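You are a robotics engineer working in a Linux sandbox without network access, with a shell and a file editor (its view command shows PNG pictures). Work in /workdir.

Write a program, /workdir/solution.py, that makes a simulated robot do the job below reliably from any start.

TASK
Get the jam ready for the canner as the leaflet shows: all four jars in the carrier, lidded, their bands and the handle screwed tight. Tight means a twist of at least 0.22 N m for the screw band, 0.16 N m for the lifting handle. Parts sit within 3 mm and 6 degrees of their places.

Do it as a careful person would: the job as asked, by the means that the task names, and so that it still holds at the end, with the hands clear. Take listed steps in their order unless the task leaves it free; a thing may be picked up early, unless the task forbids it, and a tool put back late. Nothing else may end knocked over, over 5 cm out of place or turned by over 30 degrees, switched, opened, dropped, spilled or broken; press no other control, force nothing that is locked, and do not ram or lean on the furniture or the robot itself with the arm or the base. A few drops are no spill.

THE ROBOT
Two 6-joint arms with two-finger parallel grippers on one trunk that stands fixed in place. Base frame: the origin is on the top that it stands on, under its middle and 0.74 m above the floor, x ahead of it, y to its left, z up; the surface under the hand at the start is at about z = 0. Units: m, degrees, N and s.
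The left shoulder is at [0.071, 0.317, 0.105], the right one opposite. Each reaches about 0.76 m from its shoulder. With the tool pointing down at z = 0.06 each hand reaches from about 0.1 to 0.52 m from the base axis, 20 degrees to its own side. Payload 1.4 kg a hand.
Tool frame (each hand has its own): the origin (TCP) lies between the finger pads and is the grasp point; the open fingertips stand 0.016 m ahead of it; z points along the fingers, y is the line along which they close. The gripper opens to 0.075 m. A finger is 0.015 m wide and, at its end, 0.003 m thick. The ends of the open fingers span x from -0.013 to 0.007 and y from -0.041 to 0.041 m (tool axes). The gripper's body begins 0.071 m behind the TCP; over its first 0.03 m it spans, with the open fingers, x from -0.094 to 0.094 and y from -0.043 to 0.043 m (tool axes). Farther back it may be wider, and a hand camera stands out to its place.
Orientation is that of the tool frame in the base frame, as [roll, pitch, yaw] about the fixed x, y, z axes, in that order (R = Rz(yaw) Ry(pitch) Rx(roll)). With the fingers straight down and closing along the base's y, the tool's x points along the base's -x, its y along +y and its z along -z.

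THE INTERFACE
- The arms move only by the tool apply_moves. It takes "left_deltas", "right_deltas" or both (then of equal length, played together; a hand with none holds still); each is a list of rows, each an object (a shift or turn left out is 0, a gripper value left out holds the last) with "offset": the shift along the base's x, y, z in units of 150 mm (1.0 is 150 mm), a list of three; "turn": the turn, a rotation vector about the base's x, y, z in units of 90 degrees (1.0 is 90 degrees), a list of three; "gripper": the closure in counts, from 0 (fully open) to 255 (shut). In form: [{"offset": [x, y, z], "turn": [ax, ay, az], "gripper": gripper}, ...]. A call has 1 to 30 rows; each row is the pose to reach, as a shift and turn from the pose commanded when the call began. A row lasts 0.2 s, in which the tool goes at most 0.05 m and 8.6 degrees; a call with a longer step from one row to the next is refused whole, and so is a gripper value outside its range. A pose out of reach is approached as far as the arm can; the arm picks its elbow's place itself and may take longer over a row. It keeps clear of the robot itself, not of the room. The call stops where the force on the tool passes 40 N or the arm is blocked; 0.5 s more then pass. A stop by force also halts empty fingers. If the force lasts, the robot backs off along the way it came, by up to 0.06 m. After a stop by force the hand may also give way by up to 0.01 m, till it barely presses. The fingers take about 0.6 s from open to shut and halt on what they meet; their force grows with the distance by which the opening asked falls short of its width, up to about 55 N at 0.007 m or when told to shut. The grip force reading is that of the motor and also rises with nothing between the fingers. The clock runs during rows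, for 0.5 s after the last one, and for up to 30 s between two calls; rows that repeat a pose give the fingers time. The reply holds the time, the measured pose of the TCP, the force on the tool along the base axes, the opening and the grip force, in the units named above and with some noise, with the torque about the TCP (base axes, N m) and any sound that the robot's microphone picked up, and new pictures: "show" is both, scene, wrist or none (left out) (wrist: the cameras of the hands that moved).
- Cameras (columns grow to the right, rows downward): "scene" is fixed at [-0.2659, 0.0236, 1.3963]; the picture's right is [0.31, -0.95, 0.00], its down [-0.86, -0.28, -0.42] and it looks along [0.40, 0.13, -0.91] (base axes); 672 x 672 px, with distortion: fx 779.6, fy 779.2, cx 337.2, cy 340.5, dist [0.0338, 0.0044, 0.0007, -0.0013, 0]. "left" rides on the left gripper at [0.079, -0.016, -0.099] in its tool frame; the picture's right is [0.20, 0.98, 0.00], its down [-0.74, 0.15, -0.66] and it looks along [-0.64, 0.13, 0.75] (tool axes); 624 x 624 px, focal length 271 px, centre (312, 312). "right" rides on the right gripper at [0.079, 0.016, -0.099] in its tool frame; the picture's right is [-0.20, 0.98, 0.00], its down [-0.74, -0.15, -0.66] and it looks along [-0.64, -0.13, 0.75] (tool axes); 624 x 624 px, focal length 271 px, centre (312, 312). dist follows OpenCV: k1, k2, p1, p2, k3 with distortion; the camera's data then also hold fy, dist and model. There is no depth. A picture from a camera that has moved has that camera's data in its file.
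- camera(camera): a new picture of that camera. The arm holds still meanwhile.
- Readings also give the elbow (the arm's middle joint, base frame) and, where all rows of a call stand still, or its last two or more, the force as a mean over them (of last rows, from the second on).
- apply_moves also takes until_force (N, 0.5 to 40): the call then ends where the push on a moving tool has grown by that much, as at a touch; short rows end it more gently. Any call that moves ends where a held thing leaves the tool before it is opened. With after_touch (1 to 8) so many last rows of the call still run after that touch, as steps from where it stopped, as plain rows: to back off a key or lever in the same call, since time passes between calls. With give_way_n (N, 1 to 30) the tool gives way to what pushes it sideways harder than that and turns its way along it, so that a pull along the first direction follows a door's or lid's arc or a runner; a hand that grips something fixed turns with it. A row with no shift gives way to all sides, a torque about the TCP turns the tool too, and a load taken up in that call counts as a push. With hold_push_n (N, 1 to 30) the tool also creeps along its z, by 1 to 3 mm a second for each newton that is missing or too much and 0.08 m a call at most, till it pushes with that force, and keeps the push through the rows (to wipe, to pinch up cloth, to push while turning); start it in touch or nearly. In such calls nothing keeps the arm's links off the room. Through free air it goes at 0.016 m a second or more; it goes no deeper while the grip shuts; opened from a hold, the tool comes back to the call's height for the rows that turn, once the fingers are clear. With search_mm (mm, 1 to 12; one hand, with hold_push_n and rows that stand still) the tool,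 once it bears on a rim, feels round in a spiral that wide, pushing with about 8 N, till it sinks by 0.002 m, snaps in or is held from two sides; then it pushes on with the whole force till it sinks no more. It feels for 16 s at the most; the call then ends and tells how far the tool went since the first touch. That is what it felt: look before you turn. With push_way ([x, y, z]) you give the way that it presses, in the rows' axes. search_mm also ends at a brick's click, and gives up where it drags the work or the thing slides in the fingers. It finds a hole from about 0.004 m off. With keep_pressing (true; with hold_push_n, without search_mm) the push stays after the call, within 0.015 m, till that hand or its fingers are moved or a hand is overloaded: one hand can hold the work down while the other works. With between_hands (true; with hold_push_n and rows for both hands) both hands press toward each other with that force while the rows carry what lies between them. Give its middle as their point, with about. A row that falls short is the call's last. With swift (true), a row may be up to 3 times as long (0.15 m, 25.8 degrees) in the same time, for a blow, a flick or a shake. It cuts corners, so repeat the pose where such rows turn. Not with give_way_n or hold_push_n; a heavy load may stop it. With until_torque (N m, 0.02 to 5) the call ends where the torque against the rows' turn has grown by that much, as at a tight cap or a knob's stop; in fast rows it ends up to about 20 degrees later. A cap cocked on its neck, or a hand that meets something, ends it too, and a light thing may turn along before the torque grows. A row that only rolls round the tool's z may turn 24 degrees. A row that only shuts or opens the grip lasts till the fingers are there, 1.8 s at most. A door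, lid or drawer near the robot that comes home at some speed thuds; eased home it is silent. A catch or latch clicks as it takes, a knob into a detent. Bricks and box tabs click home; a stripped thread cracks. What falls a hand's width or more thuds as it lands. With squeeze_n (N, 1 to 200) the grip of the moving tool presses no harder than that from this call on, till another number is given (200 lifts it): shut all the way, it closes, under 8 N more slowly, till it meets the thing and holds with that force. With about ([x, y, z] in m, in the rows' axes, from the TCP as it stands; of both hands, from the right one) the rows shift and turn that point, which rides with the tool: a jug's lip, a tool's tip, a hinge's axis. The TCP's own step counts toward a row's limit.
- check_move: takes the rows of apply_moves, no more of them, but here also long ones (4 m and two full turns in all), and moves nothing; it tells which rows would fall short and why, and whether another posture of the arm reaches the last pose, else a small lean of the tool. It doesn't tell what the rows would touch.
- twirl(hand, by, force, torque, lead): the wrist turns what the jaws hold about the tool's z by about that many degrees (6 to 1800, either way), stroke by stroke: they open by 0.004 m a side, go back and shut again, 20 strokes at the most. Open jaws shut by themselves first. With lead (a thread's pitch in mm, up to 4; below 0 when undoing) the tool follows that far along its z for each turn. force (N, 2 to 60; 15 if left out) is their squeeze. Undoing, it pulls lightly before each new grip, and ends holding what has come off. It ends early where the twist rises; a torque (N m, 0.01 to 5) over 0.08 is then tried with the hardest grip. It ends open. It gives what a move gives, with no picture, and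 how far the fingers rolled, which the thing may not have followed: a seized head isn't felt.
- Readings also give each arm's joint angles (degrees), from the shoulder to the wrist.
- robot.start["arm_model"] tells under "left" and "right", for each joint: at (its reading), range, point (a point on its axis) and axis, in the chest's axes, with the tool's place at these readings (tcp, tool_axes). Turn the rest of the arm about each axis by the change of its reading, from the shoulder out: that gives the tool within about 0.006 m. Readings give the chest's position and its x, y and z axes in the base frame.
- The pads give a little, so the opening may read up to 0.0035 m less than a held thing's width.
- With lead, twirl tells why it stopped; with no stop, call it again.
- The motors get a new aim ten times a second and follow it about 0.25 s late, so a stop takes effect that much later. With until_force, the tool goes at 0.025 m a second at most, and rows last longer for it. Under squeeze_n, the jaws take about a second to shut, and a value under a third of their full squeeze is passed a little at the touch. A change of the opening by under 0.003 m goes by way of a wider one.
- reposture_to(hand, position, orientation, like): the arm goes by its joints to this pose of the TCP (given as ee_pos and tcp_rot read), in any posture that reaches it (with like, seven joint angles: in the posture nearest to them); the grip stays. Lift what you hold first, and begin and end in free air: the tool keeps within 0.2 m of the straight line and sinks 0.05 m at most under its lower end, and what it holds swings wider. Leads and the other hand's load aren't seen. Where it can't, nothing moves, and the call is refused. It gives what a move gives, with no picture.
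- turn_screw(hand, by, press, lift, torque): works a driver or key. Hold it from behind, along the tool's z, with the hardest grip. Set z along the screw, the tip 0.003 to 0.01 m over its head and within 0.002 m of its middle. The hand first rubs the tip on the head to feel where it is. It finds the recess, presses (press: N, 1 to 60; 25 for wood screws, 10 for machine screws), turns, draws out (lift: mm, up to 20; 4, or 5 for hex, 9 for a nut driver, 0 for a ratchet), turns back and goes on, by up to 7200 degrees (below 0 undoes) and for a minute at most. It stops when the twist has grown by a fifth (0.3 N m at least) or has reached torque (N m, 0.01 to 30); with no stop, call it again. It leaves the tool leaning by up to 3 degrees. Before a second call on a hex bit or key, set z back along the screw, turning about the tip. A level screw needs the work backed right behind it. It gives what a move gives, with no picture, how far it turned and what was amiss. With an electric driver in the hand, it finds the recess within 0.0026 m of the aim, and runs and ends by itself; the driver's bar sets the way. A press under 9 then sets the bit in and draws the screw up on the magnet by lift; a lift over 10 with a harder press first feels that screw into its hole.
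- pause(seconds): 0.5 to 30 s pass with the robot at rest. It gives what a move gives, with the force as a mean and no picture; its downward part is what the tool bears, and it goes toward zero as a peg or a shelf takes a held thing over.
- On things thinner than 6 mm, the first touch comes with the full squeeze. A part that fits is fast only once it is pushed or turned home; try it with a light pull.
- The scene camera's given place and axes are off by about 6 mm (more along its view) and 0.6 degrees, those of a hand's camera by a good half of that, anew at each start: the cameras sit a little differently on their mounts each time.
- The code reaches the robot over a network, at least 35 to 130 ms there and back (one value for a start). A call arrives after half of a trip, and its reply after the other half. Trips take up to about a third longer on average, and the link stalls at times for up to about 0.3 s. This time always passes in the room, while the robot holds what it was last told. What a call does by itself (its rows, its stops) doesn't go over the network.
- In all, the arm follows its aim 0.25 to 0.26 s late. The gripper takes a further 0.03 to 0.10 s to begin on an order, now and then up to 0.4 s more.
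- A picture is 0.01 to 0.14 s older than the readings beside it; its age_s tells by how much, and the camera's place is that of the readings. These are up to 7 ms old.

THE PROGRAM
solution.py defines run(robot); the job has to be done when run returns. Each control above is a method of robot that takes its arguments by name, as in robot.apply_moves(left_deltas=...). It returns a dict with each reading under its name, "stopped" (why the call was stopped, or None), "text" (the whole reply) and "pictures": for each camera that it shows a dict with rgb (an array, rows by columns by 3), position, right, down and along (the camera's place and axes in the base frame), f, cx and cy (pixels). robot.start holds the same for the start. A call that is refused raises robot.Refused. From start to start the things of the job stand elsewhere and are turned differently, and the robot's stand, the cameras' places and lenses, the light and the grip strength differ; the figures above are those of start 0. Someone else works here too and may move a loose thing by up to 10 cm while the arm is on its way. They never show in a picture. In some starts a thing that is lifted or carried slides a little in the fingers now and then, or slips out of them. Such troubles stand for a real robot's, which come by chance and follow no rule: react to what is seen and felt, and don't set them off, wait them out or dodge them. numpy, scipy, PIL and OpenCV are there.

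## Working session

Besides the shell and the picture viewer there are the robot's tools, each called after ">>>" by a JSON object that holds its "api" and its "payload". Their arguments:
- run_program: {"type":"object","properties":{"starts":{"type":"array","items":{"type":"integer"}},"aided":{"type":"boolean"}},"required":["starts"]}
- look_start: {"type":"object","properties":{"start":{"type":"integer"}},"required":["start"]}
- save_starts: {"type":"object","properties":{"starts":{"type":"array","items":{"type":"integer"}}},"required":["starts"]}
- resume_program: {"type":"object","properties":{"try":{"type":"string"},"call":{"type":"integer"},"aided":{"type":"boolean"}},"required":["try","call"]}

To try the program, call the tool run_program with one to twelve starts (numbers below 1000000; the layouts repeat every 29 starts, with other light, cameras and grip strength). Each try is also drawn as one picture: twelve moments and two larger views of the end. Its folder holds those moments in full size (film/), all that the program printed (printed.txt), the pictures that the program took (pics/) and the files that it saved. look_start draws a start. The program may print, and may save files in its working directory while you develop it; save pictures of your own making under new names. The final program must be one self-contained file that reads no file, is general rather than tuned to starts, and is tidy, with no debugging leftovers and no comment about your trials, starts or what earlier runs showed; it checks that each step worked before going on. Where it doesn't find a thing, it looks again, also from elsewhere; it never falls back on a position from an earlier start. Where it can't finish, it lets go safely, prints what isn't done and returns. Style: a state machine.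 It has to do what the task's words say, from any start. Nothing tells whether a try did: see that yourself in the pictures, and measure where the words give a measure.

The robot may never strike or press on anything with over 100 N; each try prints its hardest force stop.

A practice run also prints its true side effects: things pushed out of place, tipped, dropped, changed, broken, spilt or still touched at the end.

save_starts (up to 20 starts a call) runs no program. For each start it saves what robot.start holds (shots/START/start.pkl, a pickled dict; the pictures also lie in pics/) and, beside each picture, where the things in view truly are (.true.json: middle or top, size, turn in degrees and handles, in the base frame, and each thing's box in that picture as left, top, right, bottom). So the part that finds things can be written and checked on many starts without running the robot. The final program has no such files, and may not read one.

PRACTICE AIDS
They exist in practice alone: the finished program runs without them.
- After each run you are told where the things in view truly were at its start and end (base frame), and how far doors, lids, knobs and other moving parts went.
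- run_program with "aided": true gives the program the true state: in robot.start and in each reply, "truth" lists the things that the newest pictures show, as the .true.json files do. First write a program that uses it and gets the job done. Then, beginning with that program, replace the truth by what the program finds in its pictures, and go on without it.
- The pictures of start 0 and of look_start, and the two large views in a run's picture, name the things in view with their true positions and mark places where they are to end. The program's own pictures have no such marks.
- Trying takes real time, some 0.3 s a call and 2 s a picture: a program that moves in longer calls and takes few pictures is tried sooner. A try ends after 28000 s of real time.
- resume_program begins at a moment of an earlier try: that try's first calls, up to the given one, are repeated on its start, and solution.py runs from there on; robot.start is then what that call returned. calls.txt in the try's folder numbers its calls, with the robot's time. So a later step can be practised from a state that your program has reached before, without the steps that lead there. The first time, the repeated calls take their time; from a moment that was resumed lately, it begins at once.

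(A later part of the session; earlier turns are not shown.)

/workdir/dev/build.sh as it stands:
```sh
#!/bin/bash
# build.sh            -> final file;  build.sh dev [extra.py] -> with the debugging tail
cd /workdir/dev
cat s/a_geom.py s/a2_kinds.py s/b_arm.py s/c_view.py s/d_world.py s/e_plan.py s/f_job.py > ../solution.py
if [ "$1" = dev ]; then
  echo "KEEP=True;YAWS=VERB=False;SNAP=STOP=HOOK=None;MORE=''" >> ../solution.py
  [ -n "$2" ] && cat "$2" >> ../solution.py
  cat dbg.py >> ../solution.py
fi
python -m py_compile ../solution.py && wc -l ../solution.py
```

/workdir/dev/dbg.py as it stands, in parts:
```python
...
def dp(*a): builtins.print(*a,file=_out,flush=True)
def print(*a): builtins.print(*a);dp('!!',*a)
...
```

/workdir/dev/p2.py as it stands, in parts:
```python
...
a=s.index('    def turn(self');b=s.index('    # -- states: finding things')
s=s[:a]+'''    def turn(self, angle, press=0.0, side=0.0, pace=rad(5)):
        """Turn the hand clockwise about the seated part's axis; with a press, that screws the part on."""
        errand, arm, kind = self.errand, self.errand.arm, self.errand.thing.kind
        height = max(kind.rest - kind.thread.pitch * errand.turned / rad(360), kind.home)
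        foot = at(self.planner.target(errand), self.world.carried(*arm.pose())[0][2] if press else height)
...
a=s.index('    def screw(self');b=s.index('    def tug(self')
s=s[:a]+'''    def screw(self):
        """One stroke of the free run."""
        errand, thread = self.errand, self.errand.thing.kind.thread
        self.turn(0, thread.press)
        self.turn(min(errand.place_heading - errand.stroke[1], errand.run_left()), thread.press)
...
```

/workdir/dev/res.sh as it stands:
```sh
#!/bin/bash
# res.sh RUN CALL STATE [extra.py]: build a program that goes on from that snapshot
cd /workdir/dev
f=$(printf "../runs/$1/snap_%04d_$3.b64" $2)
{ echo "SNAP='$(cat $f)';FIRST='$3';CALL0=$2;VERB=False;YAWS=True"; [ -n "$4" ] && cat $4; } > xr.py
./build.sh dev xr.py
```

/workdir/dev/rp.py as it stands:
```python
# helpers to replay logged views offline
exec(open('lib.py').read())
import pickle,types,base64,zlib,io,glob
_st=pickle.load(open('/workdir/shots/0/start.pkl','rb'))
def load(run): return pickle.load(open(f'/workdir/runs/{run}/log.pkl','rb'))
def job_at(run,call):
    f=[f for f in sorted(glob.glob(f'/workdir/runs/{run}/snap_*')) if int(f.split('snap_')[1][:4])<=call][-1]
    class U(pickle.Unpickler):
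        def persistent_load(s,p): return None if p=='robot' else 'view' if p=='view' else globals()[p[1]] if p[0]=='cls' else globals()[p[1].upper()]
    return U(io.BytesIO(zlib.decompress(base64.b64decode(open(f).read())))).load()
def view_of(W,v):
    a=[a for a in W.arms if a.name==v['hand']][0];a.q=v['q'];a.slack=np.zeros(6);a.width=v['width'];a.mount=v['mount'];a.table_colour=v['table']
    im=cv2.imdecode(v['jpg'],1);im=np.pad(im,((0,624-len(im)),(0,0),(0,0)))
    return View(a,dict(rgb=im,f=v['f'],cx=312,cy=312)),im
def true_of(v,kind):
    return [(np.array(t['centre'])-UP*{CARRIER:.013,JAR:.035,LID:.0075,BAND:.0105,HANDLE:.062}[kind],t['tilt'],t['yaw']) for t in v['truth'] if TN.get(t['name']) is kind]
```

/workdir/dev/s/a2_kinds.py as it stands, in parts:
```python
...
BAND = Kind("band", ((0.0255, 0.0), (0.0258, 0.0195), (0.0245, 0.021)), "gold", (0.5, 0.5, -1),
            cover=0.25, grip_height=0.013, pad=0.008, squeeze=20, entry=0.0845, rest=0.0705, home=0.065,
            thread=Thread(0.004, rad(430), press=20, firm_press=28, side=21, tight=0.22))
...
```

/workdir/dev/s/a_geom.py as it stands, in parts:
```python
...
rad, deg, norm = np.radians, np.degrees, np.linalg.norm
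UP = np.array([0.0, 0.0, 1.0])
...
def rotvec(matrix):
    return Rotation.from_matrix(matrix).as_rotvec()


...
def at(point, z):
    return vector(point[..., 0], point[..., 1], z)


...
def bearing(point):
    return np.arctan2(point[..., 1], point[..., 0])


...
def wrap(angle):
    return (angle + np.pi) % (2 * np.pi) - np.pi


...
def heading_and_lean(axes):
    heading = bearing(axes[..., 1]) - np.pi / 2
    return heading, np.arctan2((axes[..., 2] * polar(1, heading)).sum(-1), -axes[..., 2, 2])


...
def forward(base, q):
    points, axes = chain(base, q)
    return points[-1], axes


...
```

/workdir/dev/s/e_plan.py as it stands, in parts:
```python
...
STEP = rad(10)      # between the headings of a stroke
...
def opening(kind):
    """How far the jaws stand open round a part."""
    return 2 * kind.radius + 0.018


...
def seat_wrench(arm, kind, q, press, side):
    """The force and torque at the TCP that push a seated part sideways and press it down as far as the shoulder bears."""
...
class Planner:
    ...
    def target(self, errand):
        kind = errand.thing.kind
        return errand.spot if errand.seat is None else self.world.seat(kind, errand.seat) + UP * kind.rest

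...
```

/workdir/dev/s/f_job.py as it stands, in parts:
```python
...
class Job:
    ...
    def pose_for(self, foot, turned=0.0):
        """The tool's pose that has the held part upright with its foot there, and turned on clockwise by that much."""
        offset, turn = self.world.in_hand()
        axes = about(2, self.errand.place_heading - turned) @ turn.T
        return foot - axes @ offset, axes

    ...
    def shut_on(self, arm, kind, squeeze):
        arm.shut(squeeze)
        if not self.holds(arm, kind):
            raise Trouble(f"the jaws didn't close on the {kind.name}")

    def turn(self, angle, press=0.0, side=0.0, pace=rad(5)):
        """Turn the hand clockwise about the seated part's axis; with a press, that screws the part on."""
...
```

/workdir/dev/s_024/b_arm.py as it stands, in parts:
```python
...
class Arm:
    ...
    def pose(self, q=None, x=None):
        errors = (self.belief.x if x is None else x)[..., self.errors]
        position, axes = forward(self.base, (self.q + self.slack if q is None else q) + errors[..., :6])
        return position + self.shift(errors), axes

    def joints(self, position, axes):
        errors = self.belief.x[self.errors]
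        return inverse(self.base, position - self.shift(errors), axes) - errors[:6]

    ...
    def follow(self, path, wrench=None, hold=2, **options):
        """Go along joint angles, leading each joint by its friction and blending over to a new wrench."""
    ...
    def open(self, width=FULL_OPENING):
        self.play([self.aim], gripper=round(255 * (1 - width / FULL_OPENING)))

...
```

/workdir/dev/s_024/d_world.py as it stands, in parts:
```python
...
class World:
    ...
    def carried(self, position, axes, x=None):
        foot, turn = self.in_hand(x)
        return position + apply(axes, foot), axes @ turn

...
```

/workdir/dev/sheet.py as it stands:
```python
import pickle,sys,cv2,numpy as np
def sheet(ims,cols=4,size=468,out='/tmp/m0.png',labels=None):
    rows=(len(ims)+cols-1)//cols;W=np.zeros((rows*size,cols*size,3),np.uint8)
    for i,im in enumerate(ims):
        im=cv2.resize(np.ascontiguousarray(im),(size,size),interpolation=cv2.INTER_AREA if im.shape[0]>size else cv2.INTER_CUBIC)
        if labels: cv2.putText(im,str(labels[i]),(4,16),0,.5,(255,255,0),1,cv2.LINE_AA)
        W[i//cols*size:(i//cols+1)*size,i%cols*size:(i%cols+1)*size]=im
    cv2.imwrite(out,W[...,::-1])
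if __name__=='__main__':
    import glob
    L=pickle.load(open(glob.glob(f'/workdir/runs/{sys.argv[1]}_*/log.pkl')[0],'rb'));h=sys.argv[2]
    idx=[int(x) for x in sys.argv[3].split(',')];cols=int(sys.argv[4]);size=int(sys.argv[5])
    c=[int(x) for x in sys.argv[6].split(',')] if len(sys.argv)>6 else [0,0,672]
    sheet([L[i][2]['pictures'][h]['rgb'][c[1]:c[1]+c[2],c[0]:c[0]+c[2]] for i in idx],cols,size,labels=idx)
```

```bash
cd /workdir/runs; cut -c1-250 028_start5/out.txt
```

```text
start F [ 1.3 -0.3 -0.1] M [ 0. -2. -1.] gap [-0.1  0.   0.2 -0.2  0.  -0.1] q [33.6 37.9 61.  59.3 13.4 31.1] mm 1 deg 0 tcp [457.3 -16.1  96.8]
roll 30 N6 S4 F [ 0.7 -0.9  4.9] M [ -9. -41.  -9.] gap [ 0.5  2.6  0.9  5.6  4.1 -0.6] q [33.9 38.9 59.6 60.9 14.  31. ] mm 42 deg 10 tcp [453.5 -13.8  95. ]
roll 30 N10 S7 F [5.5 0.4 7.8] M [-20. -49.  -7.] gap [ 1.3  2.4  2.3  8.3  5.3 -1.6] q [34.  38.  61.3 59.8 14.2 31.1] mm 62 deg 15 tcp [451.7 -13.6  94.6]
roll 30 N14 S10 F [ 3.7 -3.3 11.3] M [-16. -85. -15.] gap [ 2.   5.3  3.4 11.9  7.7 -2.4] q [34.1 38.9 60.1 60.8 14.3 31. ] mm 96 deg 23 tcp [450.9 -12.2  92.7]
roll 30 N16 S11 F [ 8.7 -0.7 13. ] M [-28. -59. -10.] gap [ 2.4  4.5  4.3 13.   9.  -2.9] q [34.2 38.  61.6 59.7 14.4 31. ] mm 103 deg 25 tcp [449.6 -12.3  92.8]
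roll 30 N18 S13 F [ 5.8 -3.8 16.9] M [-20. -82. -11.] gap [ 2.7  7.   3.9 14.1 10.2 -3.3] q [34.2 38.6 61.1 60.2 14.5 31. ] mm 116 deg 28 tcp [448.6 -12.   90. ]
roll 30 N20 S14 F [10.  -3.9 22.6] M [-27. -67.  -8.] gap [ 3.1  7.7  6.2 15.5 11.4 -3.8] q [34.3 38.5 61.5 60.  14.6 30.9] mm 136 deg 33 tcp [447.6 -11.4  88.6]
roll 30 N22 S15 F [11.5 -3.4 24.2] M [-34. -64. -11.] gap [ 3.4  8.4  6.9 17.  12.6 -4.3] q [34.4 38.5 61.7 59.9 14.7 31. ] mm 148 deg 36 tcp [446.8 -10.9  88.2]
roll 30 N24 S17 F [12.4 -5.6 25.4] M [-28. -57.  -4.] gap [ 3.8  8.8  7.1 18.9 13.8 -4.7] q [34.4 38.8 62.2 59.6 14.9 30.9] mm 157 deg 39 tcp [445.6 -10.4  83.6]
roll 30 N26 S18 F [15.5 -3.5 24.9] M [-26. -57.  -9.] gap [ 4.1  8.2  7.5 20.4 15.1 -5.1] q [34.5 37.5 63.3 58.7 15.  30.9] mm 163 deg 41 tcp [444.8  -9.9  88.5]
start F [-0.8 -0.6 -0.6] M [0. 0. 2.] gap [ 0.  -0.  -0.1 -0.  -0.   0.5] q [34.5 36.9 64.1 55.8  8.1 16.4] mm 1 deg 1 tcp [454.4 -15.7  90.2]
roll 15 N10 S8 F [ 6.9 -2.5 10.8] M [-33. -27.  -1.] gap [ 2.1  3.5  1.9  5.7  7.7 -3. ] q [35.  37.  64.6 55.6  8.6 15.8] mm 66 deg 14 tcp [449.7 -11.4  87.5]
roll 15 N18 S14 F [ 7.4 -7.1 16.8] M [-36. -45. -11.] gap [ 3.5  6.2  3.7 10.3 14.4 -3.6] q [35.2 37.  65.  55.6  9.1 15.7] mm 113 deg 26 tcp [447.   -9.6  85.4]
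roll 15 N22 S18 F [ 9.6 -8.7 22. ] M [-36. -58. -18.] gap [ 4.5  7.5  6.2 12.4 17.7 -4.6] q [35.3 37.2 65.4 55.6  9.4 15.7] mm 143 deg 33 tcp [444.2  -9.3  82.2]
roll 15 N24 S19 F [11.9 -9.1 25.2] M [-44. -58. -20.] gap [ 4.9  8.3  6.6 13.7 19.4 -5. ] q [35.4 36.9 66.1 55.   9.4 15.5] mm 155 deg 36 tcp [443.4  -8.4  81. ]
roll 15 N26 S21 F [ 13.7 -10.7  27.3] M [-49. -55. -19.] gap [ 5.4  9.1  7.  15.  20.9 -5.5] q [35.4 37.1 66.8 54.4  9.7 15.5] mm 166 deg 39 tcp [442.5  -7.9  76.6]
END calls 380 time 923.7 cpu 0.706279692
```

```bash
cd /workdir/dev; cat > y.py <<'E'
def STOP(s,name): return True
def HOOK(job):
    e=job.errand;a=e.arm;K=BAND;b=bearing(job.planner.target(e)-a.base)
    def show(t):
        P,R=forward(a.base,a.aim);p,r=forward(a.base,a.q)
        dp(t,'F',a.force,'M',a.moment*100,'gap',deg(a.aim-a.q),'q',deg(a.q),'mm %.0f deg %.0f'%(norm(P-p)*1e3,deg(norm(rotvec(R@r.T)))))
    _G['state']='x'
    for steps in ([(20,14,14,0)],[(14,10,5,8),(20,14,2,8),(24,17,2,8)],[(22,0,6,6)],[(18,13,5,6)],[(12,9,3,0),(19,15,3,0),(26,21,3,0),'turn']):
        a.open(opening(K));job.world.hold(K,UP*K.pad,e.lean)
        job.turn(e.place_heading-b-rad(30));job.shut_on(a,K,200);show('start')
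        try:
            for s in steps:
                if s=='turn':
                    for k in range(8): job.turn(STEP,28,21,pace=rad(3.5));show('turn')
                    continue
                N,S,rows,hold=s
                foot=at(job.planner.target(e),job.world.carried(*a.pose())[0][2]);path=a.joints(*job.pose_for(foot,np.zeros(rows)))
                a.follow(path,seat_wrench(a,K,path[-1],N,S),hold=hold);show(f'{s}')
            job.turn(0)
        except Trouble as t: dp('  ',s,t);show('after')
E
./res.sh 026_start5 358 tighten y.py
```

```text
1570 ../solution.py
```

>>> {"api": "resume_program", "payload": {"try": "026_start5", "call": 358, "aided": true}}

```text
start 5: the program ran to its end; ended at 938 s after 29 calls; force stops 0; side effects: jam band3 is still touched; picture: runs/029_start5/film.png
truly, at the start (base frame, m): jar carrier middle [0.413, 0.028, 0.013], turned -88.0 degrees; jam jar middle [0.215, 0.252, 0.035], turned -144.0 degrees; jar lid middle [0.223, 0.021, 0.008], turned -25.0 degrees; jam jar middle [0.197, 0.117, 0.035], turned -80.0 degrees; jar lid middle [0.152, -0.058, 0.008], turned -103.0 degrees; jam jar middle [0.37, 0.275, 0.035], turned 144.0 degrees; jar lid middle [0.562, -0.314, 0.008], turned -141.0 degrees; jam jar middle [0.466, 0.27, 0.035], turned -135.0 degrees; jar lid middle [0.269, -0.119, 0.008], turned 89.0 degrees; screw band middle [0.201, -0.461, 0.011], turned -147.0 degrees; screw band middle [0.245, -0.197, 0.011], turned -35.0 degrees; screw band middle [0.395, -0.29, 0.011], turned -61.0 degrees; screw band middle [0.388, -0.463, 0.011], turned 88.0 degrees; lifting handle middle [0.26, 0.375, 0.062], turned -93.0 degrees; handle holder middle [0.323, 0.44, 0.014],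 turned -90.0 degrees; leaflet middle [0.68, 0.146, 0.133], turned -87.0 degrees
truly, at the end (base frame, m): jar carrier middle [0.413, 0.029, 0.013], turned -88.0 degrees; jam jar middle [0.368, -0.019, 0.04], turned -136.0 degrees; jar lid middle [0.365, 0.074, 0.077], turned 52.0 degrees; jam jar middle [0.458, 0.077, 0.04], turned -46.0 degrees; jar lid middle [0.457, 0.077, 0.077], turned -57.0 degrees; jam jar middle [0.365, 0.074, 0.04], turned -173.0 degrees; jar lid middle [0.46, -0.016, 0.077], turned -34.0 degrees; jam jar middle [0.46, -0.016, 0.04], turned -100.0 degrees; jar lid middle [0.368, -0.019, 0.077], turned 157.0 degrees; screw band middle [0.201, -0.461, 0.011], turned -147.0 degrees; screw band middle [0.368, -0.019, 0.075], turned -82.0 degrees; screw band middle [0.365, 0.074, 0.075], turned -21.0 degrees; screw band middle [0.46, -0.016, 0.077], turned -127.0 degrees; lifting handle middle [0.26, 0.375, 0.062], turned -93.0 degrees; leaflet middle [0.68, 0.146, 0.133], turned -87.0 degrees; handle holder middle [0.323, 0.44, 0.014], turned -90.0 degrees
```

```bash
cd /workdir/runs; cut -c1-250 029_start5/out.txt
```

```text
start F [ 1.3 -0.3 -0.1] M [ 0. -2. -1.] gap [-0.1  0.   0.2 -0.2  0.  -0.1] q [33.6 37.9 61.  59.3 13.4 31.1] mm 1 deg 0
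(20, 14, 14, 0) F [ 8.8 -4.5 18.1] M [ -18. -107.  -12.] gap [ 3.1  6.6  5.2 16.5 12.6 -3.8] q [34.2 39.7 59.3 62.  14.8 31. ] mm 129 deg 32
start F [-0.2 -0.1  0.9] M [ 1. -1.  2.] gap [-0.1 -0.1  0.2 -0.2 -0.   0. ] q [33.5 37.8 61.6 59.1 13.5 31.2] mm 1 deg 0
(14, 10, 5, 8) F [ 8.2 -2.8 13.2] M [-12. -48.  -6.] gap [ 2.3  4.9  3.6 11.5  8.7 -3. ] q [34.1 39.3 59.7 61.5 14.3 30.9] mm 96 deg 23
(20, 14, 2, 8) F [12.6 -2.5 17. ] M [-18. -44. -10.] gap [ 3.1  5.8  5.1 16.  11.5 -3.7] q [34.3 38.  62.5 59.6 14.6 30.9] mm 125 deg 30
    text 369 ['stops so far: 1', 'stopped in row 10 (right hand): the arm was blocked; the commanded pose is now the measured one']
   (24, 17, 2, 8) the right arm was stopped: stopped in row 10 (right hand): the arm was blocked; the commanded pose is now the measured one
after F [1.  0.8 2.8] M [5. 1. 1.] gap [ 0.1  0.2 -0.1  0.2  0.2 -0. ] q [33.7 37.9 61.5 59.3 14.  31. ] mm 2 deg 0
start F [1.1 0.6 0.6] M [-2. -4.  1.] gap [-0.  -0.1  0.3 -0.3 -0.2 -0. ] q [33.4 38.1 61.1 59.6 13.5 31.1] mm 1 deg 0
(22, 0, 6, 6) F [-2.5 -1.3 19.8] M [ 15. -26.  -3.] gap [-0.1  6.9  4.8  4.9 -1.5  0.1] q [33.6 39.8 59.4 61.5 13.3 31.1] mm 90 deg 17
start F [-2.1 -0.3  0.4] M [-6. -2.  0.] gap [-0.1 -0.1  0.2 -0.3 -0.   0. ] q [33.5 37.8 61.5 59.1 13.6 31.1] mm 1 deg 0
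(18, 13, 5, 6) F [ 7.6 -4.9 15. ] M [-18. -88.  -9.] gap [ 3.2  6.1  4.8 15.  11.2 -4. ] q [34.2 39.5 59.6 61.7 14.6 30.9] mm 121 deg 30
start F [1.4 0.8 1.7] M [-6. -1.  4.] gap [-0.1  0.1 -0.  -0.  -0.1  0. ] q [33.6 37.7 61.7 58.9 13.3 31. ] mm 2 deg 0
(12, 9, 3, 0) F [ 4.3 -3.4  8.9] M [-11. -68.  -8.] gap [ 2.1  4.2  3.2 10.2  8.5 -2.7] q [34.  39.3 59.5 61.5 14.3 30.9] mm 86 deg 21
(19, 15, 3, 0) F [11.5 -2.4 15.4] M [-31. -57.  -4.] gap [ 3.4  5.2  5.4 16.2 12.5 -4. ] q [34.2 38.4 61.7 60.3 14.6 30.9] mm 127 deg 31
    text 386 ['stops so far: 2', 'stopped in row 3 (right hand): the arm was blocked; the commanded pose is now the measured one']
   (26, 21, 3, 0) the right arm was stopped: stopped in row 3 (right hand): the arm was blocked; the commanded pose is now the measured one
after F [-0.6 -0.9  0. ] M [ 0.  4. -1.] gap [ 0.1  0.2 -0.1  0.5  0.3 -0. ] q [33.8 37.9 61.4 59.4 13.8 31. ] mm 3 deg 1
END calls 387 time 938.0 cpu 0.637917885
```

```bash
cd /workdir/dev; cat > y.py <<'E'
def STOP(s,name): return True
def HOOK(job):
    e=job.errand;a=e.arm;K=BAND;b=bearing(job.planner.target(e)-a.base)
    def show(t):
        P,R=forward(a.base,a.aim);p,r=forward(a.base,a.q)
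        dp(t,'%.0f'%deg(e.turned),'F',a.force,'Mz %.2f'%a.moment[2],'gap',deg(a.aim-a.q),'mm %.0f deg %.0f'%(norm(P-p)*1e3,deg(norm(rotvec(R@r.T)))))
    _G['state']='x'
    for roll,S in ((0,21),(10,21),(0,21),(0,18),(10,21)):
        a.open(opening(K));job.world.hold(K,UP*K.pad,e.lean)
        job.turn(e.place_heading-b-rad(roll));job.shut_on(a,K,200);dp('start',roll,S)
        try:
            job.turn(0,28,S);show('load')
            for k in range(5+roll//10): job.turn(STEP,28,S,pace=rad(3.5));show('turn')
            job.turn(0)
        except Trouble as t:
            dp('  ',t);e.place_heading+=wrap(heading_and_lean(a.pose()[1])[0]-e.place_heading)
E
./res.sh 026_start5 358 tighten y.py
```

```text
1566 ../solution.py
```

>>> {"api": "resume_program", "payload": {"try": "026_start5", "call": 358, "aided": true}}

```text
start 5: the program ran to its end; ended at 960 s after 46 calls; force stops 0; side effects: jam band3 is still touched; picture: runs/030_start5/film.png
truly, at the start (base frame, m): jar carrier middle [0.413, 0.028, 0.013], turned -88.0 degrees; jam jar middle [0.215, 0.252, 0.035], turned -144.0 degrees; jar lid middle [0.223, 0.021, 0.008], turned -25.0 degrees; jam jar middle [0.197, 0.117, 0.035], turned -80.0 degrees; jar lid middle [0.152, -0.058, 0.008], turned -103.0 degrees; jam jar middle [0.37, 0.275, 0.035], turned 144.0 degrees; jar lid middle [0.562, -0.314, 0.008], turned -141.0 degrees; jam jar middle [0.466, 0.27, 0.035], turned -135.0 degrees; jar lid middle [0.269, -0.119, 0.008], turned 89.0 degrees; screw band middle [0.201, -0.461, 0.011], turned -147.0 degrees; screw band middle [0.245, -0.197, 0.011], turned -35.0 degrees; screw band middle [0.395, -0.29, 0.011], turned -61.0 degrees; screw band middle [0.388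, -0.463, 0.011], turned 88.0 degrees; lifting handle middle [0.26, 0.375, 0.062], turned -93.0 degrees; handle holder middle [0.323, 0.44, 0.014], turned -90.0 degrees; leaflet middle [0.68, 0.146, 0.133], turned -87.0 degrees
truly, at the end (base frame, m): jar carrier middle [0.413, 0.031, 0.013], turned -88.0 degrees; jam jar middle [0.368, -0.018, 0.04], turned -135.0 degrees; jar lid middle [0.365, 0.075, 0.077], turned 53.0 degrees; jam jar middle [0.457, 0.078, 0.04], turned -46.0 degrees; jar lid middle [0.457, 0.078, 0.077], turned -57.0 degrees; jam jar middle [0.365, 0.075, 0.04], turned -173.0 degrees; jar lid middle [0.462, -0.015, 0.077], turned -133.0 degrees; jam jar middle [0.462, -0.015, 0.04], turned 161.0 degrees; jar lid middle [0.368, -0.018, 0.077], turned 157.0 degrees; screw band middle [0.201, -0.461, 0.011], turned -147.0 degrees; screw band middle [0.368, -0.018, 0.075], turned -82.0 degrees; screw band middle [0.365, 0.075, 0.075], turned -21.0 degrees; screw band middle [0.462, -0.014, 0.076], turned 21.0 degrees; lifting handle middle [0.26, 0.375, 0.062], turned -93.0 degrees; leaflet middle [0.68, 0.146, 0.133], turned -87.0 degrees; handle holder middle [0.323, 0.44, 0.014], turned -90.0 degrees
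```

```bash
cd /workdir/runs; cut -c1-250 030_start5/out.txt
```

```text
start 0 21
load 350 F [ 10.1 -11.5  24.6] Mz -0.15 gap [ 5.7  8.4  5.1  7.4 23.6 -5.8] mm 150 deg 33
turn 360 F [  7.5 -18.8  24.6] Mz 0.02 gap [ 6.8  8.7  4.4  2.  21.2 -8.6] mm 148 deg 29
turn 370 F [  3.8 -19.1  26.6] Mz 0.03 gap [ 6.5  8.9  4.3 -4.4 20.6 -8.5] mm 142 deg 25
turn 380 F [ -0.9 -20.6  26.4] Mz 0.01 gap [  6.    9.    3.5 -10.   19.5  -8.7] mm 135 deg 22
turn 390 F [ -4.1 -20.7  27.9] Mz 0.02 gap [  5.4   9.1   2.3 -15.   17.6  -8.9] mm 130 deg 20
turn 400 F [ -6.9 -20.3  27.1] Mz -0.02 gap [  4.6   8.8   2.2 -20.6  15.   -8.6] mm 127 deg 20
start 10 21
    text 372 ['stops so far: 1', 'stopped in row 10 (right hand): the arm was blocked; the commanded pose is now the measured one']
   the right arm was stopped: stopped in row 10 (right hand): the arm was blocked; the commanded pose is now the measured one
start 0 21
load 400 F [ 11.  -14.9  21.4] Mz -0.09 gap [ 6.1  7.9  4.5  8.2 22.7 -6.6] mm 149 deg 33
turn 410 F [  5.8 -18.9  24.5] Mz 0.02 gap [ 6.9  8.7  4.2  2.5 20.7 -8.7] mm 148 deg 28
turn 420 F [  1.6 -19.7  26.8] Mz 0.01 gap [ 6.7  8.9  3.9 -3.6 20.1 -8.8] mm 142 deg 25
turn 430 F [ -2.1 -21.4  26.6] Mz 0.03 gap [ 6.2  9.1  3.1 -9.2 19.2 -8.8] mm 135 deg 22
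turn 440 F [ -3.7 -19.9  27.2] Mz 0.02 gap [  5.5   9.1   2.4 -14.9  17.4  -8.6] mm 130 deg 20
turn 450 F [ -8.7 -20.   26.7] Mz 0.03 gap [  4.6   8.7   2.2 -20.3  15.1  -8.5] mm 127 deg 20
start 0 18
load 450 F [  8.  -12.9  20.9] Mz -0.11 gap [ 5.   7.7  4.7  7.4 19.4 -4.6] mm 135 deg 29
turn 460 F [  4.6 -16.6  24.8] Mz 0.14 gap [ 6.   8.3  5.2  2.3 17.2 -7.8] mm 137 deg 25
turn 470 F [  2.6 -17.7  25.1] Mz 0.24 gap [ 5.7  8.8  4.1 -2.2 16.8 -8.6] mm 130 deg 22
turn 480 F [ -2.3 -18.   26.3] Mz 0.24 gap [ 5.2  9.2  3.2 -6.9 16.1 -8.9] mm 124 deg 19
turn 490 F [ -4.2 -19.3  26.4] Mz 0.26 gap [  4.6   9.4   2.4 -11.4  14.8  -8.9] mm 119 deg 17
turn 500 F [ -7.3 -18.   26.4] Mz 0.28 gap [  3.9   9.2   2.  -16.   12.9  -8.7] mm 115 deg 16
start 10 21
load 500 F [ 12.2 -11.   24. ] Mz -0.19 gap [ 5.9  8.4  5.5 13.1 22.9 -5.7] mm 158 deg 37
turn 510 F [ 10.7 -15.3  24.2] Mz 0.19 gap [ 7.1  7.6  5.5  6.5 20.2 -9.7] mm 151 deg 31
turn 520 F [  5.9 -18.9  24.9] Mz 0.27 gap [ 7.   8.7  4.4  1.5 20.1 -9.5] mm 146 deg 28
turn 530 F [  1.5 -22.1  27.4] Mz 0.19 gap [ 6.6  9.6  3.3 -3.8 19.6 -9.7] mm 141 deg 24
turn 540 F [ -1.2 -22.6  26.7] Mz 0.18 gap [  6.    9.2   3.3 -10.   18.6  -9.4] mm 133 deg 21
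turn 550 F [ -5.5 -21.7  26.4] Mz 0.21 gap [  5.3   9.2   2.3 -15.3  16.9  -9.3] mm 128 deg 20
turn 560 F [ -7.4 -21.7  27.4] Mz 0.18 gap [  4.5   9.4   1.1 -19.7  14.3  -9.6] mm 126 deg 19
END calls 404 time 960.2 cpu 1.100029079
```

```bash
cd /workdir/runs; grep -v settle 024_start4/out.txt | cut -c1-230 | sed -n '8,200p' | head -75
```

```text
   l [-0.7  0.3 -0.7  0.7  0.7  3.4] [ 1.9 -0.6 -0.8  0.7 -0.8  1.3] sd [0.3 0.1 0.4 0.4 0.1 0.3] [2.6 2.2 1.3 0.5 0.8 1.3]
   r [ 0.3  0.2 -0.3 -0.5 -0.9 -1.2] [-0.8  0.2  0.3  4.1  0.3 -5.8] sd [0.3 0.2 0.5 0.4 0.1 0.4] [2.8 2.4 1.8 0.8 1.  1.4]
   missing 0 n 13 C [268.6 172.6   0. ] leaflet (array([492., 240.,   0.]), np.float64(5.0))
[41 156s] choose === jar left lean 15 from [392.8 369.4] r340 roll 0 to 3 [333.3 159.2] r307 roll 0 stroke None cost -2.2
[44 167s] approach seen-true [ 2.  -1.2  0. ]
[46 171s] grasp 
[47 173s] lift w 0.0533 grip [-1.5 -0.2  4.3] tilt [0.6 0.4] sd [0.6 0.3 0.9] held True abs [ 3.1 -1.6 -0.3] truetilt 1
[48 178s] carry w 0.0533 grip [-2.2 -0.2  4.7] tilt [0.4 1.1] sd [0.5 0.3 0.9] held True REL [-0.6  0.4 -1. ] dots True car True truetilt 0
[52 185s] place off [-1.3  0.6 -0.5] F [0.9 0.  7.7] -> release
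[54 188s] release 
[55 191s] check share 1.0 measured None true (array([ 0.2, -0.4, -0. ]), 0) 
[55 191s] choose === jar left lean 15 from [273.2 371.2] r225 roll 0 to 2 [255.4 108.2] r274 roll 0 stroke None cost -2.1
[58 202s] approach seen-true [ 2.  -0.8  0. ]
[60 207s] grasp 
[61 209s] lift w 0.0533 grip [ 0.  -0.1  3.8] tilt [0.1 0.8] sd [0.5 0.2 0.8] held True abs [ 1.2 -0.6 -0.9] truetilt 1
    text 62 ['stopped in row 8 (left hand): the held thing left the tool; the commanded pose is now the measured one']
!! carry: the left arm was stopped: stopped in row 8 (left hand): the held thing left the tool; the commanded pose is now the measured one
[66 220s] recover -> choose
[66 220s] choose === jar left lean 8 from [270.7 380.8] r226 roll 50 to 2 [255.3 108.1] r274 roll 50 stroke None cost -2.0
[69 229s] approach seen-true [ 3.1 -1.1  0. ]
[71 233s] grasp 
[72 235s] lift w 0.0533 grip [ 3.7 -0.1 13.5] tilt [0.1 0.2] sd [2.1 0.3 2.6] held True abs [ 2.2 -2.9  2.5] truetilt 0
[74 243s] carry w 0.0533 grip [ 2.  -0.  16.9] tilt [0.1 1.4] sd [1.2 0.2 1.2] held True REL [-0.7 -0.5  0.1] dots True car True truetilt 1
[78 250s] place off [0.3 0.3 0.2] F [1.6 0.2 8.5] -> release
[80 252s] release 
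[81 255s] check share 1.0 measured None true (array([-0.4,  0.8, -0. ]), 0) 
[81 255s] choose === jar left lean 8 from [180.6 437. ] r182 roll 50 to 0 [282.  237.4] r231 roll 50 stroke None cost -2.0
[85 267s] approach seen-true [ 4.1 -0.8  0. ]
[87 272s] grasp 
[88 274s] lift w 0.0533 grip [-0.3 -0.1  3. ] tilt [0.1 0.1] sd [0.5 0.2 0.7] held True abs [ 3.  -0.3  0.3] truetilt 1
[90 280s] carry w 0.0533 grip [-0.7 -0.1  3.2] tilt [0.1 0.6] sd [0.5 0.2 0.7] held True REL [-0.8 -0.3 -0.9] dots True car True truetilt 1
[93 284s] place off [-0.9  0.6 -0.3] F [0.6 1.5 7. ] -> release
[95 287s] release 
[96 289s] check share 1.0 measured None true (array([ 0.4,  0.2, -0. ]), 0) 
[96 289s] choose === jar left lean 8 from [109.1 561.5] r266 roll 50 to 1 [204.1 186.1] r184 roll 50 stroke None cost -1.7
[100 302s] approach seen-true [2.6 2.3 0. ]
[102 307s] grasp 
[103 309s] lift w 0.0533 grip [1.1 0.  2.1] tilt [ 0.3 -0.1] sd [0.5 0.2 0.7] held True abs [4.2 0.9 1.6] truetilt 1
[105 318s] carry w 0.0533 grip [0.8 0.  2. ] tilt [0.5 0.4] sd [0.5 0.2 0.6] held True REL [-0.1 -0.2  0. ] dots True car True truetilt 1
[109 325s] place off [-1.1  0.2  0.4] F [0.7 0.  8.9] -> release
[111 327s] release 
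[112 330s] check share 0.99 measured None true (array([-0.2,  0.4, -0. ]), 0) 
[112 330s] choose === lid right lean 15 from [436.2 -29.6] r463 roll 50 to 2 [255.4 108.1] r452 roll 40 stroke None cost -2.5
[118 355s] approach seen-true [-0.5 -2.4 -0.5]
[120 359s] grasp 
[121 361s] lift w 0.0427 grip [ 1.  -0.1 14.8] tilt [ 0.4 -0.7] sd [0.8 0.3 1. ] held True abs [-1.3 -2.3  1.4] truetilt 2
[122 366s] carry w 0.0427 grip [ 0.9 -0.2 14.5] tilt [ 0.5 -0.6] sd [0.7 0.3 1. ] held True REL [ 0.6 -2.6  2. ] dots True car True truetilt 2
!! place: the lid doesn't go in
[130 380s] recover -> carry
[131 386s] carry w 0.0427 grip [-0.4 -0.1 14.2] tilt [ 1.1 -2.4] sd [0.6 0.3 1.1] held True REL [-2.1 -0.6  1.5] dots True car True truetilt 2
[140 402s] place off [-2.3  0.2  0.1] F [1.8 3.2 4.7] -> release
[142 404s] release 
[143 406s] check share 1.0 measured (array([ 0.9,  0. , -0.1]), 0.9) true (array([0.6, 0.8, 0. ]), 0) 
[143 406s] choose === lid left lean 22 from [ 260.3 -172.2] r513 roll -50 to 3 [333.3 159.9] r307 roll -50 stroke None cost -2.2
[151 438s] approach seen-true [-0.2 -1.2 -0.5]
[155 446s] grasp 
[156 448s] lift w 0.0434 grip [-1.2 -0.1 11. ] tilt [ 0.  -1.3] sd [0.6 0.2 0.9] held True abs [-0.8 -1.3  0.4] truetilt 0
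[158 455s] carry w 0.0434 grip [-1.1 -0.2 11. ] tilt [ 0.1 -1.7] sd [0.6 0.2 0.9] held True REL [ 0.5  1.4 -1.3] dots True car True truetilt 0
[161 459s] place off [-0.7  0.8 -1.4] F [-0.5  0.3  6.5] -> release
[163 461s] release 
[164 463s] check share 1.0 measured (array([-0.8,  0.7, -1.1]), 0.8) true (array([-0.8, -0.4,  0. ]), 0) 
[164 463s] choose === lid right lean 22 from [ 384.7 -210.7] r337 roll -50 to 1 [203.9 186.4] r507 roll -10 stroke None cost -1.1
[170 486s] approach seen-true [-0.2 -0.5 -0.5]
[177 500s] grasp 
[178 502s] lift w 0.043 grip [-2.  -0.1 12.5] tilt [ 0.2 -1. ] sd [0.7 0.2 1. ] held True abs [-1.6  0.2 -0.2] truetilt 1
[180 511s] carry w 0.043 grip [-2.3 -0.2 11.7] tilt [-0.2 -1.2] sd [0.7 0.2 1. ] held True REL [-1.2 -3.5  3.5] dots True car True truetilt 2
!! place: the lid doesn't go in
[190 529s] recover -> carry
!! carry: no clear route for the right arm
[191 531s] recover -> carry
!! carry: no clear route for the right arm
!! recover: out of the right arm's reach
!! recover: out of the right arm's reach
!! recover: out of the right arm's reach
!! recover: out of the right arm's reach
```

```bash
cd /workdir/runs; grep -v settle 024_start8/out.txt | cut -c1-200 | awk '/^\[2[5-9][0-9]/{p=1} p' | head -30;  echo; grep -v settle 024_start2/out.txt | cut -c1-200 | awk '/=== handle/{p=1} p' | head -50
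```

```text
[257 704s] tighten turned 490 w 0.0506 [410 N34 F25/8 M0.05 z-11.0] [420 N34 F30/9 M0.05 z-13.1] [430 N36 F30/7 M0.09 z-13.5] [440 N38 F32/10 M0.04 z-13.8] [450 N39 F29/9 M0.06 z-13.8] [460 N41 F30/8 
[259 706s] release 
[260 708s] check share 0.54 measured (array([0.2, 1.1, 0.5]), 2.3) true (array([-0. , -0. , -0.5]), 0) yaw 14.0 below -59.0 diff 73.0
[260 708s] choose === band left lean 15 from [448.7   5.6] r488 roll 0 to 3 [452.7 249. ] r396 roll 0 stroke [ 90. -90.] cost -1.6
!! approach: the band isn't where it was
[265 724s] recover -> choose
[265 724s] choose === band left lean 8 from [449.9   5.7] r489 roll 50 to 3 [452.7 248.9] r396 roll 50 stroke [ 90. -90.] cost -1.4
!! approach: the band isn't where it was
!! recover: out of the left arm's reach
!! recover: out of the left arm's reach
!! recover: out of the left arm's reach
!! recover: out of the left arm's reach
!! recover: out of the left arm's reach
!! recover: out of the left arm's reach
!! recover: out of the left arm's reach
!! recover: out of the left arm's reach
!! recover: out of the left arm's reach
!! recover: out of the left arm's reach
!! recover: out of the left arm's reach
!! recover: out of the left arm's reach
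!! recover: out of the left arm's reach
!! recover: out of the left arm's reach
!! recover: out of the left arm's reach
!! recover: out of the left arm's reach
!! recover: out of the left arm's reach
!! recover: out of the left arm's reach
!! recover: out of the left arm's reach
!! recover: out of the left arm's reach
!! recover: out of the left arm's reach
!! recover: out of the left arm's reach

[437 1058s] choose === handle left lean 29 from [562.1 392.4] r511 roll 0 to 0 [384.4 201.2] r339 roll 0 stroke [ 90. -80.] cost -0.2
[440 1068s] approach seen-true [-8.4 -1.   0. ]
[443 1074s] grasp 
[444 1076s] lift w 0.0311 grip [-4.   0.1  5. ] tilt [-0.6 -3.3] sd [0.6 0.2 0.7] held True abs [ 0.4  2.1 -0.9] truetilt 1
[446 1082s] carry w 0.0311 grip [-3.6  0.2  4.4] tilt [-0.6 -3.2] sd [0.5 0.1 0.7] held True REL [-0.8  1.7  1.4] dots False car False truetilt 4
!! place: the handle doesn't go in
[455 1098s] recover -> carry
[456 1103s] carry w 0.0311 grip [-3.3  0.1  4.1] tilt [-0.6 -2.8] sd [0.5 0.1 0.7] held True REL [-1.6 -0.1  0.4] dots True car True truetilt 3
!! place: the handle doesn't go in
[463 1115s] recover -> carry
[465 1121s] carry w 0.0311 grip [-3.2  0.2  4.1] tilt [-0.5 -2.8] sd [0.5 0.1 0.7] held True REL [-0.5  1.5  0.7] dots True car True truetilt 4
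!! place: the handle doesn't go in
[470 1129s] recover -> carry
[471 1134s] carry w 0.0311 grip [-3.4  0.2  4.3] tilt [-0.5 -2.6] sd [0.5 0.1 0.6] held True REL [-1.4  1.   0.7] dots False car False truetilt 4
!! place: the handle doesn't go in
[481 1151s] recover -> carry
[483 1158s] carry w 0.0311 grip [-3.1  0.2  3.8] tilt [-0.4 -1.2] sd [0.4 0.1 0.6] held True abs [-3.6 -1.6  0.3] truetilt 4
[486 1162s] place off [-2.6  3.1  0.3] F [ 1.  -1.2  5.7] -> release
[488 1165s] release 
[489 1167s] check 
[489 1167s] choose 
[506 1237s] survey 
   l [ 0.2  0.6 -0.9  3.6  1.2 -5.8] [-1.7  0.5  0.1  3.6 -4.  -5.2] sd [0.3 0.1 0.1 0.1 0.1 0.2] [2.6 2.2 1.  0.2 0.3 0.3]
   r [ 0.2  0.7 -0.2 -2.3  0.7 -2.3] [ 2.1 -2.  -0.7  7.8  2.9 -2.4] sd [0.3 0.1 0.2 0.2 0.1 0.3] [2.6 2.3 1.  0.5 0.5 0.7]
   missing 0 n 1 C [384.4 201.3   0. ] leaflet (array([600., 136.,   0.]), np.float64(-5.0))
[506 1237s] choose === handle left lean 15 from [182.5  11. ] r314 roll 30 to 0 [384.4 201.3] r339 roll 50 stroke [ 90. -90.] cost -0.3
!! approach: the handle isn't where it was
[514 1264s] recover -> choose
[514 1264s] choose 
[531 1333s] survey 
   l [ 0.2  0.6 -0.8  3.6  1.2 -5.8] [-1.2  1.3 -0.1  3.5 -4.  -5.2] sd [0.3 0.1 0.1 0.1 0.  0.2] [2.6 2.2 1.  0.2 0.3 0.3]
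   r [ 0.2  0.7 -0.  -2.4  0.7 -2.3] [ 2.6 -1.4 -0.4  7.8  2.9 -2.3] sd [0.3 0.1 0.2 0.2 0.1 0.3] [2.6 2.4 1.1 0.4 0.5 0.7]
   missing 0 n 1 C [384.5 201.3   0. ] leaflet (array([600., 136.,   0.]), np.float64(-5.0))
[531 1333s] choose === handle left lean 22 from [181.3  11.8] r313 roll -50 to 0 [384.5 201.3] r339 roll -50 stroke [ 90. -90.] cost -0.2
!! approach: the handle isn't where it was
[539 1360s] recover -> choose
[539 1360s] choose 
[584 1547s] survey 
   l [ 0.1  0.6 -0.8  3.5  1.2 -5.8] [-1.9  0.7 -1.   3.5 -4.  -5.1] sd [0.3 0.1 0.1 0.1 0.  0.2] [2.6 2.2 0.8 0.2 0.3 0.3]
   r [ 0.2  0.7  0.  -2.5  0.8 -2.4] [ 2.7 -1.1 -0.6  7.8  2.9 -2.2] sd [0.3 0.1 0.2 0.2 0.1 0.3] [2.7 2.3 1.3 0.4 0.5 0.7]
   missing 1 n 0 C [384.6 201.2   0. ] leaflet (array([600., 136.,   0.]), np.float64(-5.0))
!! No handle is in sight and within reach.
[584 1547s] choose 
[585 1552s] finish 
!! Not in place: 1 handle(s)
END calls 585 time 1552.0 cpu 127.626226812
```

```bash
cd /workdir/dev; cat vs.py t12.py; python - <<'E'
import pickle
L,V=pickle.load(open('/workdir/runs/024_start2/log.pkl','rb'))
print([(v['call'],v['state']) for v in V if 435<v['call']<490])
E
grep -h -A1 "=== handle" ../runs/024_start*/out.txt ../runs/023*/out.txt | cut -c1-150
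```

```text
# vs.py run_start call,call,... cols size : contact sheet of logged views
import pickle,sys,cv2,numpy as np
from sheet import sheet
L,V=pickle.load(open(f'/workdir/runs/{sys.argv[1]}/log.pkl','rb'))
want=sys.argv[2].split(',')
S=[v for v in V if str(v['call']) in want or v['state'] in want]
ims=[np.pad(cv2.imdecode(v['jpg'],1),((0,184),(0,0),(0,0))) for v in S][:int(sys.argv[5]) if len(sys.argv)>5 else 99]
cols=int(sys.argv[3]);size=int(sys.argv[4]);h=size*440//624
W=np.zeros(((len(ims)+cols-1)//cols*h,cols*size,3),np.uint8)
for i,(im,v) in enumerate(zip(ims,S)):
    im=cv2.resize(im[:440],(size,h),interpolation=cv2.INTER_AREA if size<624 else cv2.INTER_CUBIC);cv2.putText(im,f"{v['call']} {v['state']}",(4,14),0,.45,(255,255,0),1,cv2.LINE_AA)
    W[i//cols*h:(i//cols+1)*h,i%cols*size:(i%cols+1)*size]=im
cv2.imwrite('/tmp/m0.png',W[...,::-1])
exec(open('rp.py').read())
run='023_start19';L,V=load(run);J=job_at(run,424);W=J.world;ims=[]
for c in (418,419,423,425,561):
    v=[v for v in V if v['call']==c][0];view,im=view_of(W,v);a=view.arm
    foot,axes=W.carried(*a.pose()) if c in(423,425) else (true_of(v,HANDLE)[0][0],np.eye(3))
    m=view.collar(foot,axes);p=view.project((foot+axes[:,2]*.022)[None])[0];print(c,m and m.offsets-p)
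    if not m: continue
    o=m.offsets.astype(int)-25;big=cv2.resize(im[o[1]:o[1]+50,o[0]:o[0]+50],None,fx=6,fy=6,interpolation=cv2.INTER_CUBIC)
    facing=bearing(axes.T@(view.camera()[0]-foot))+rad(np.arange(-80,81,20))
    for (r,h),col in zip(((.007,.021),(.004,.024),(.007,0)),((255,0,0),(0,255,0),(0,0,255),(255,255,0),(255,0,255))):
        for q in view.project(foot+polar(r,facing,h)@axes.T)+m.offsets-p: cv2.circle(big,tuple(((q-o+.5)*6).astype(int)),1,col,-1)
    ims.append(big)
from sheet import sheet
sheet(ims,5,300)
[(437, 'check'), (439, 'approach'), (440, 'approach'), (444, 'lift'), (446, 'carry'), (455, 'recover'), (456, 'carry'), (463, 'recover'), (465, 'carry'), (470, 'recover'), (471, 'carry'), (481, 'recover'), (483, 'carry'), (489, 'check')]
[473 1174s] choose === handle left lean 22 from [245.2 438.4] r231 roll 50 to 0 [397.9 180.7] r358 roll 50 stroke [ 80. -80.] cost -1.2
[477 1186s] approach seen-true [1.5 1.9 0. ]
--
[439 1053s] choose === handle left lean 22 from [188.7 325. ] r131 roll 20 to 0 [197.   81.9] r258 roll 0 stroke [ 90. -90.] cost -1.3
[443 1067s] approach seen-true [-1.5 -0.3  0. ]
--
[413 1000s] choose === handle left lean 22 from [300.  356.2] r246 roll -50 to 0 [388.  203.9] r342 roll -40 stroke [ 70. -70.] cost -1.2
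[416 1012s] approach seen-true [0.6 1.3 0. ]
--
[437 1058s] choose === handle left lean 29 from [562.1 392.4] r511 roll 0 to 0 [384.4 201.2] r339 roll 0 stroke [ 90. -80.] cost -0.2
[440 1068s] approach seen-true [-8.4 -1.   0. ]
--
[506 1237s] choose === handle left lean 15 from [182.5  11. ] r314 roll 30 to 0 [384.4 201.3] r339 roll 50 stroke [ 90. -90.] cost -0.3
!! approach: the handle isn't where it was
--
[531 1333s] choose === handle left lean 22 from [181.3  11.8] r313 roll -50 to 0 [384.5 201.3] r339 roll -50 stroke [ 90. -90.] cost -0.2
!! approach: the handle isn't where it was
--
[425 1056s] choose === handle left lean 22 from [116.4 401.5] r116 roll 20 to 0 [339.7 230.2] r288 roll 0 stroke [ 90. -90.] cost -1.1
[429 1069s] approach seen-true [-1.5  1.7  0. ]
--
[416 957s] choose === handle right lean 15 from [  70.6 -112.9] r187 roll -40 to 0 [ 280.2 -192.9] r245 roll 0 stroke [ 90. -90.] cost -0.4
[419 968s] approach seen-true [ 1.2 -1.8  0. ]
```

```bash
cd /workdir/dev; python vs.py 024_start2 439,440,444,446 2 624
```

```text
(no output)
```

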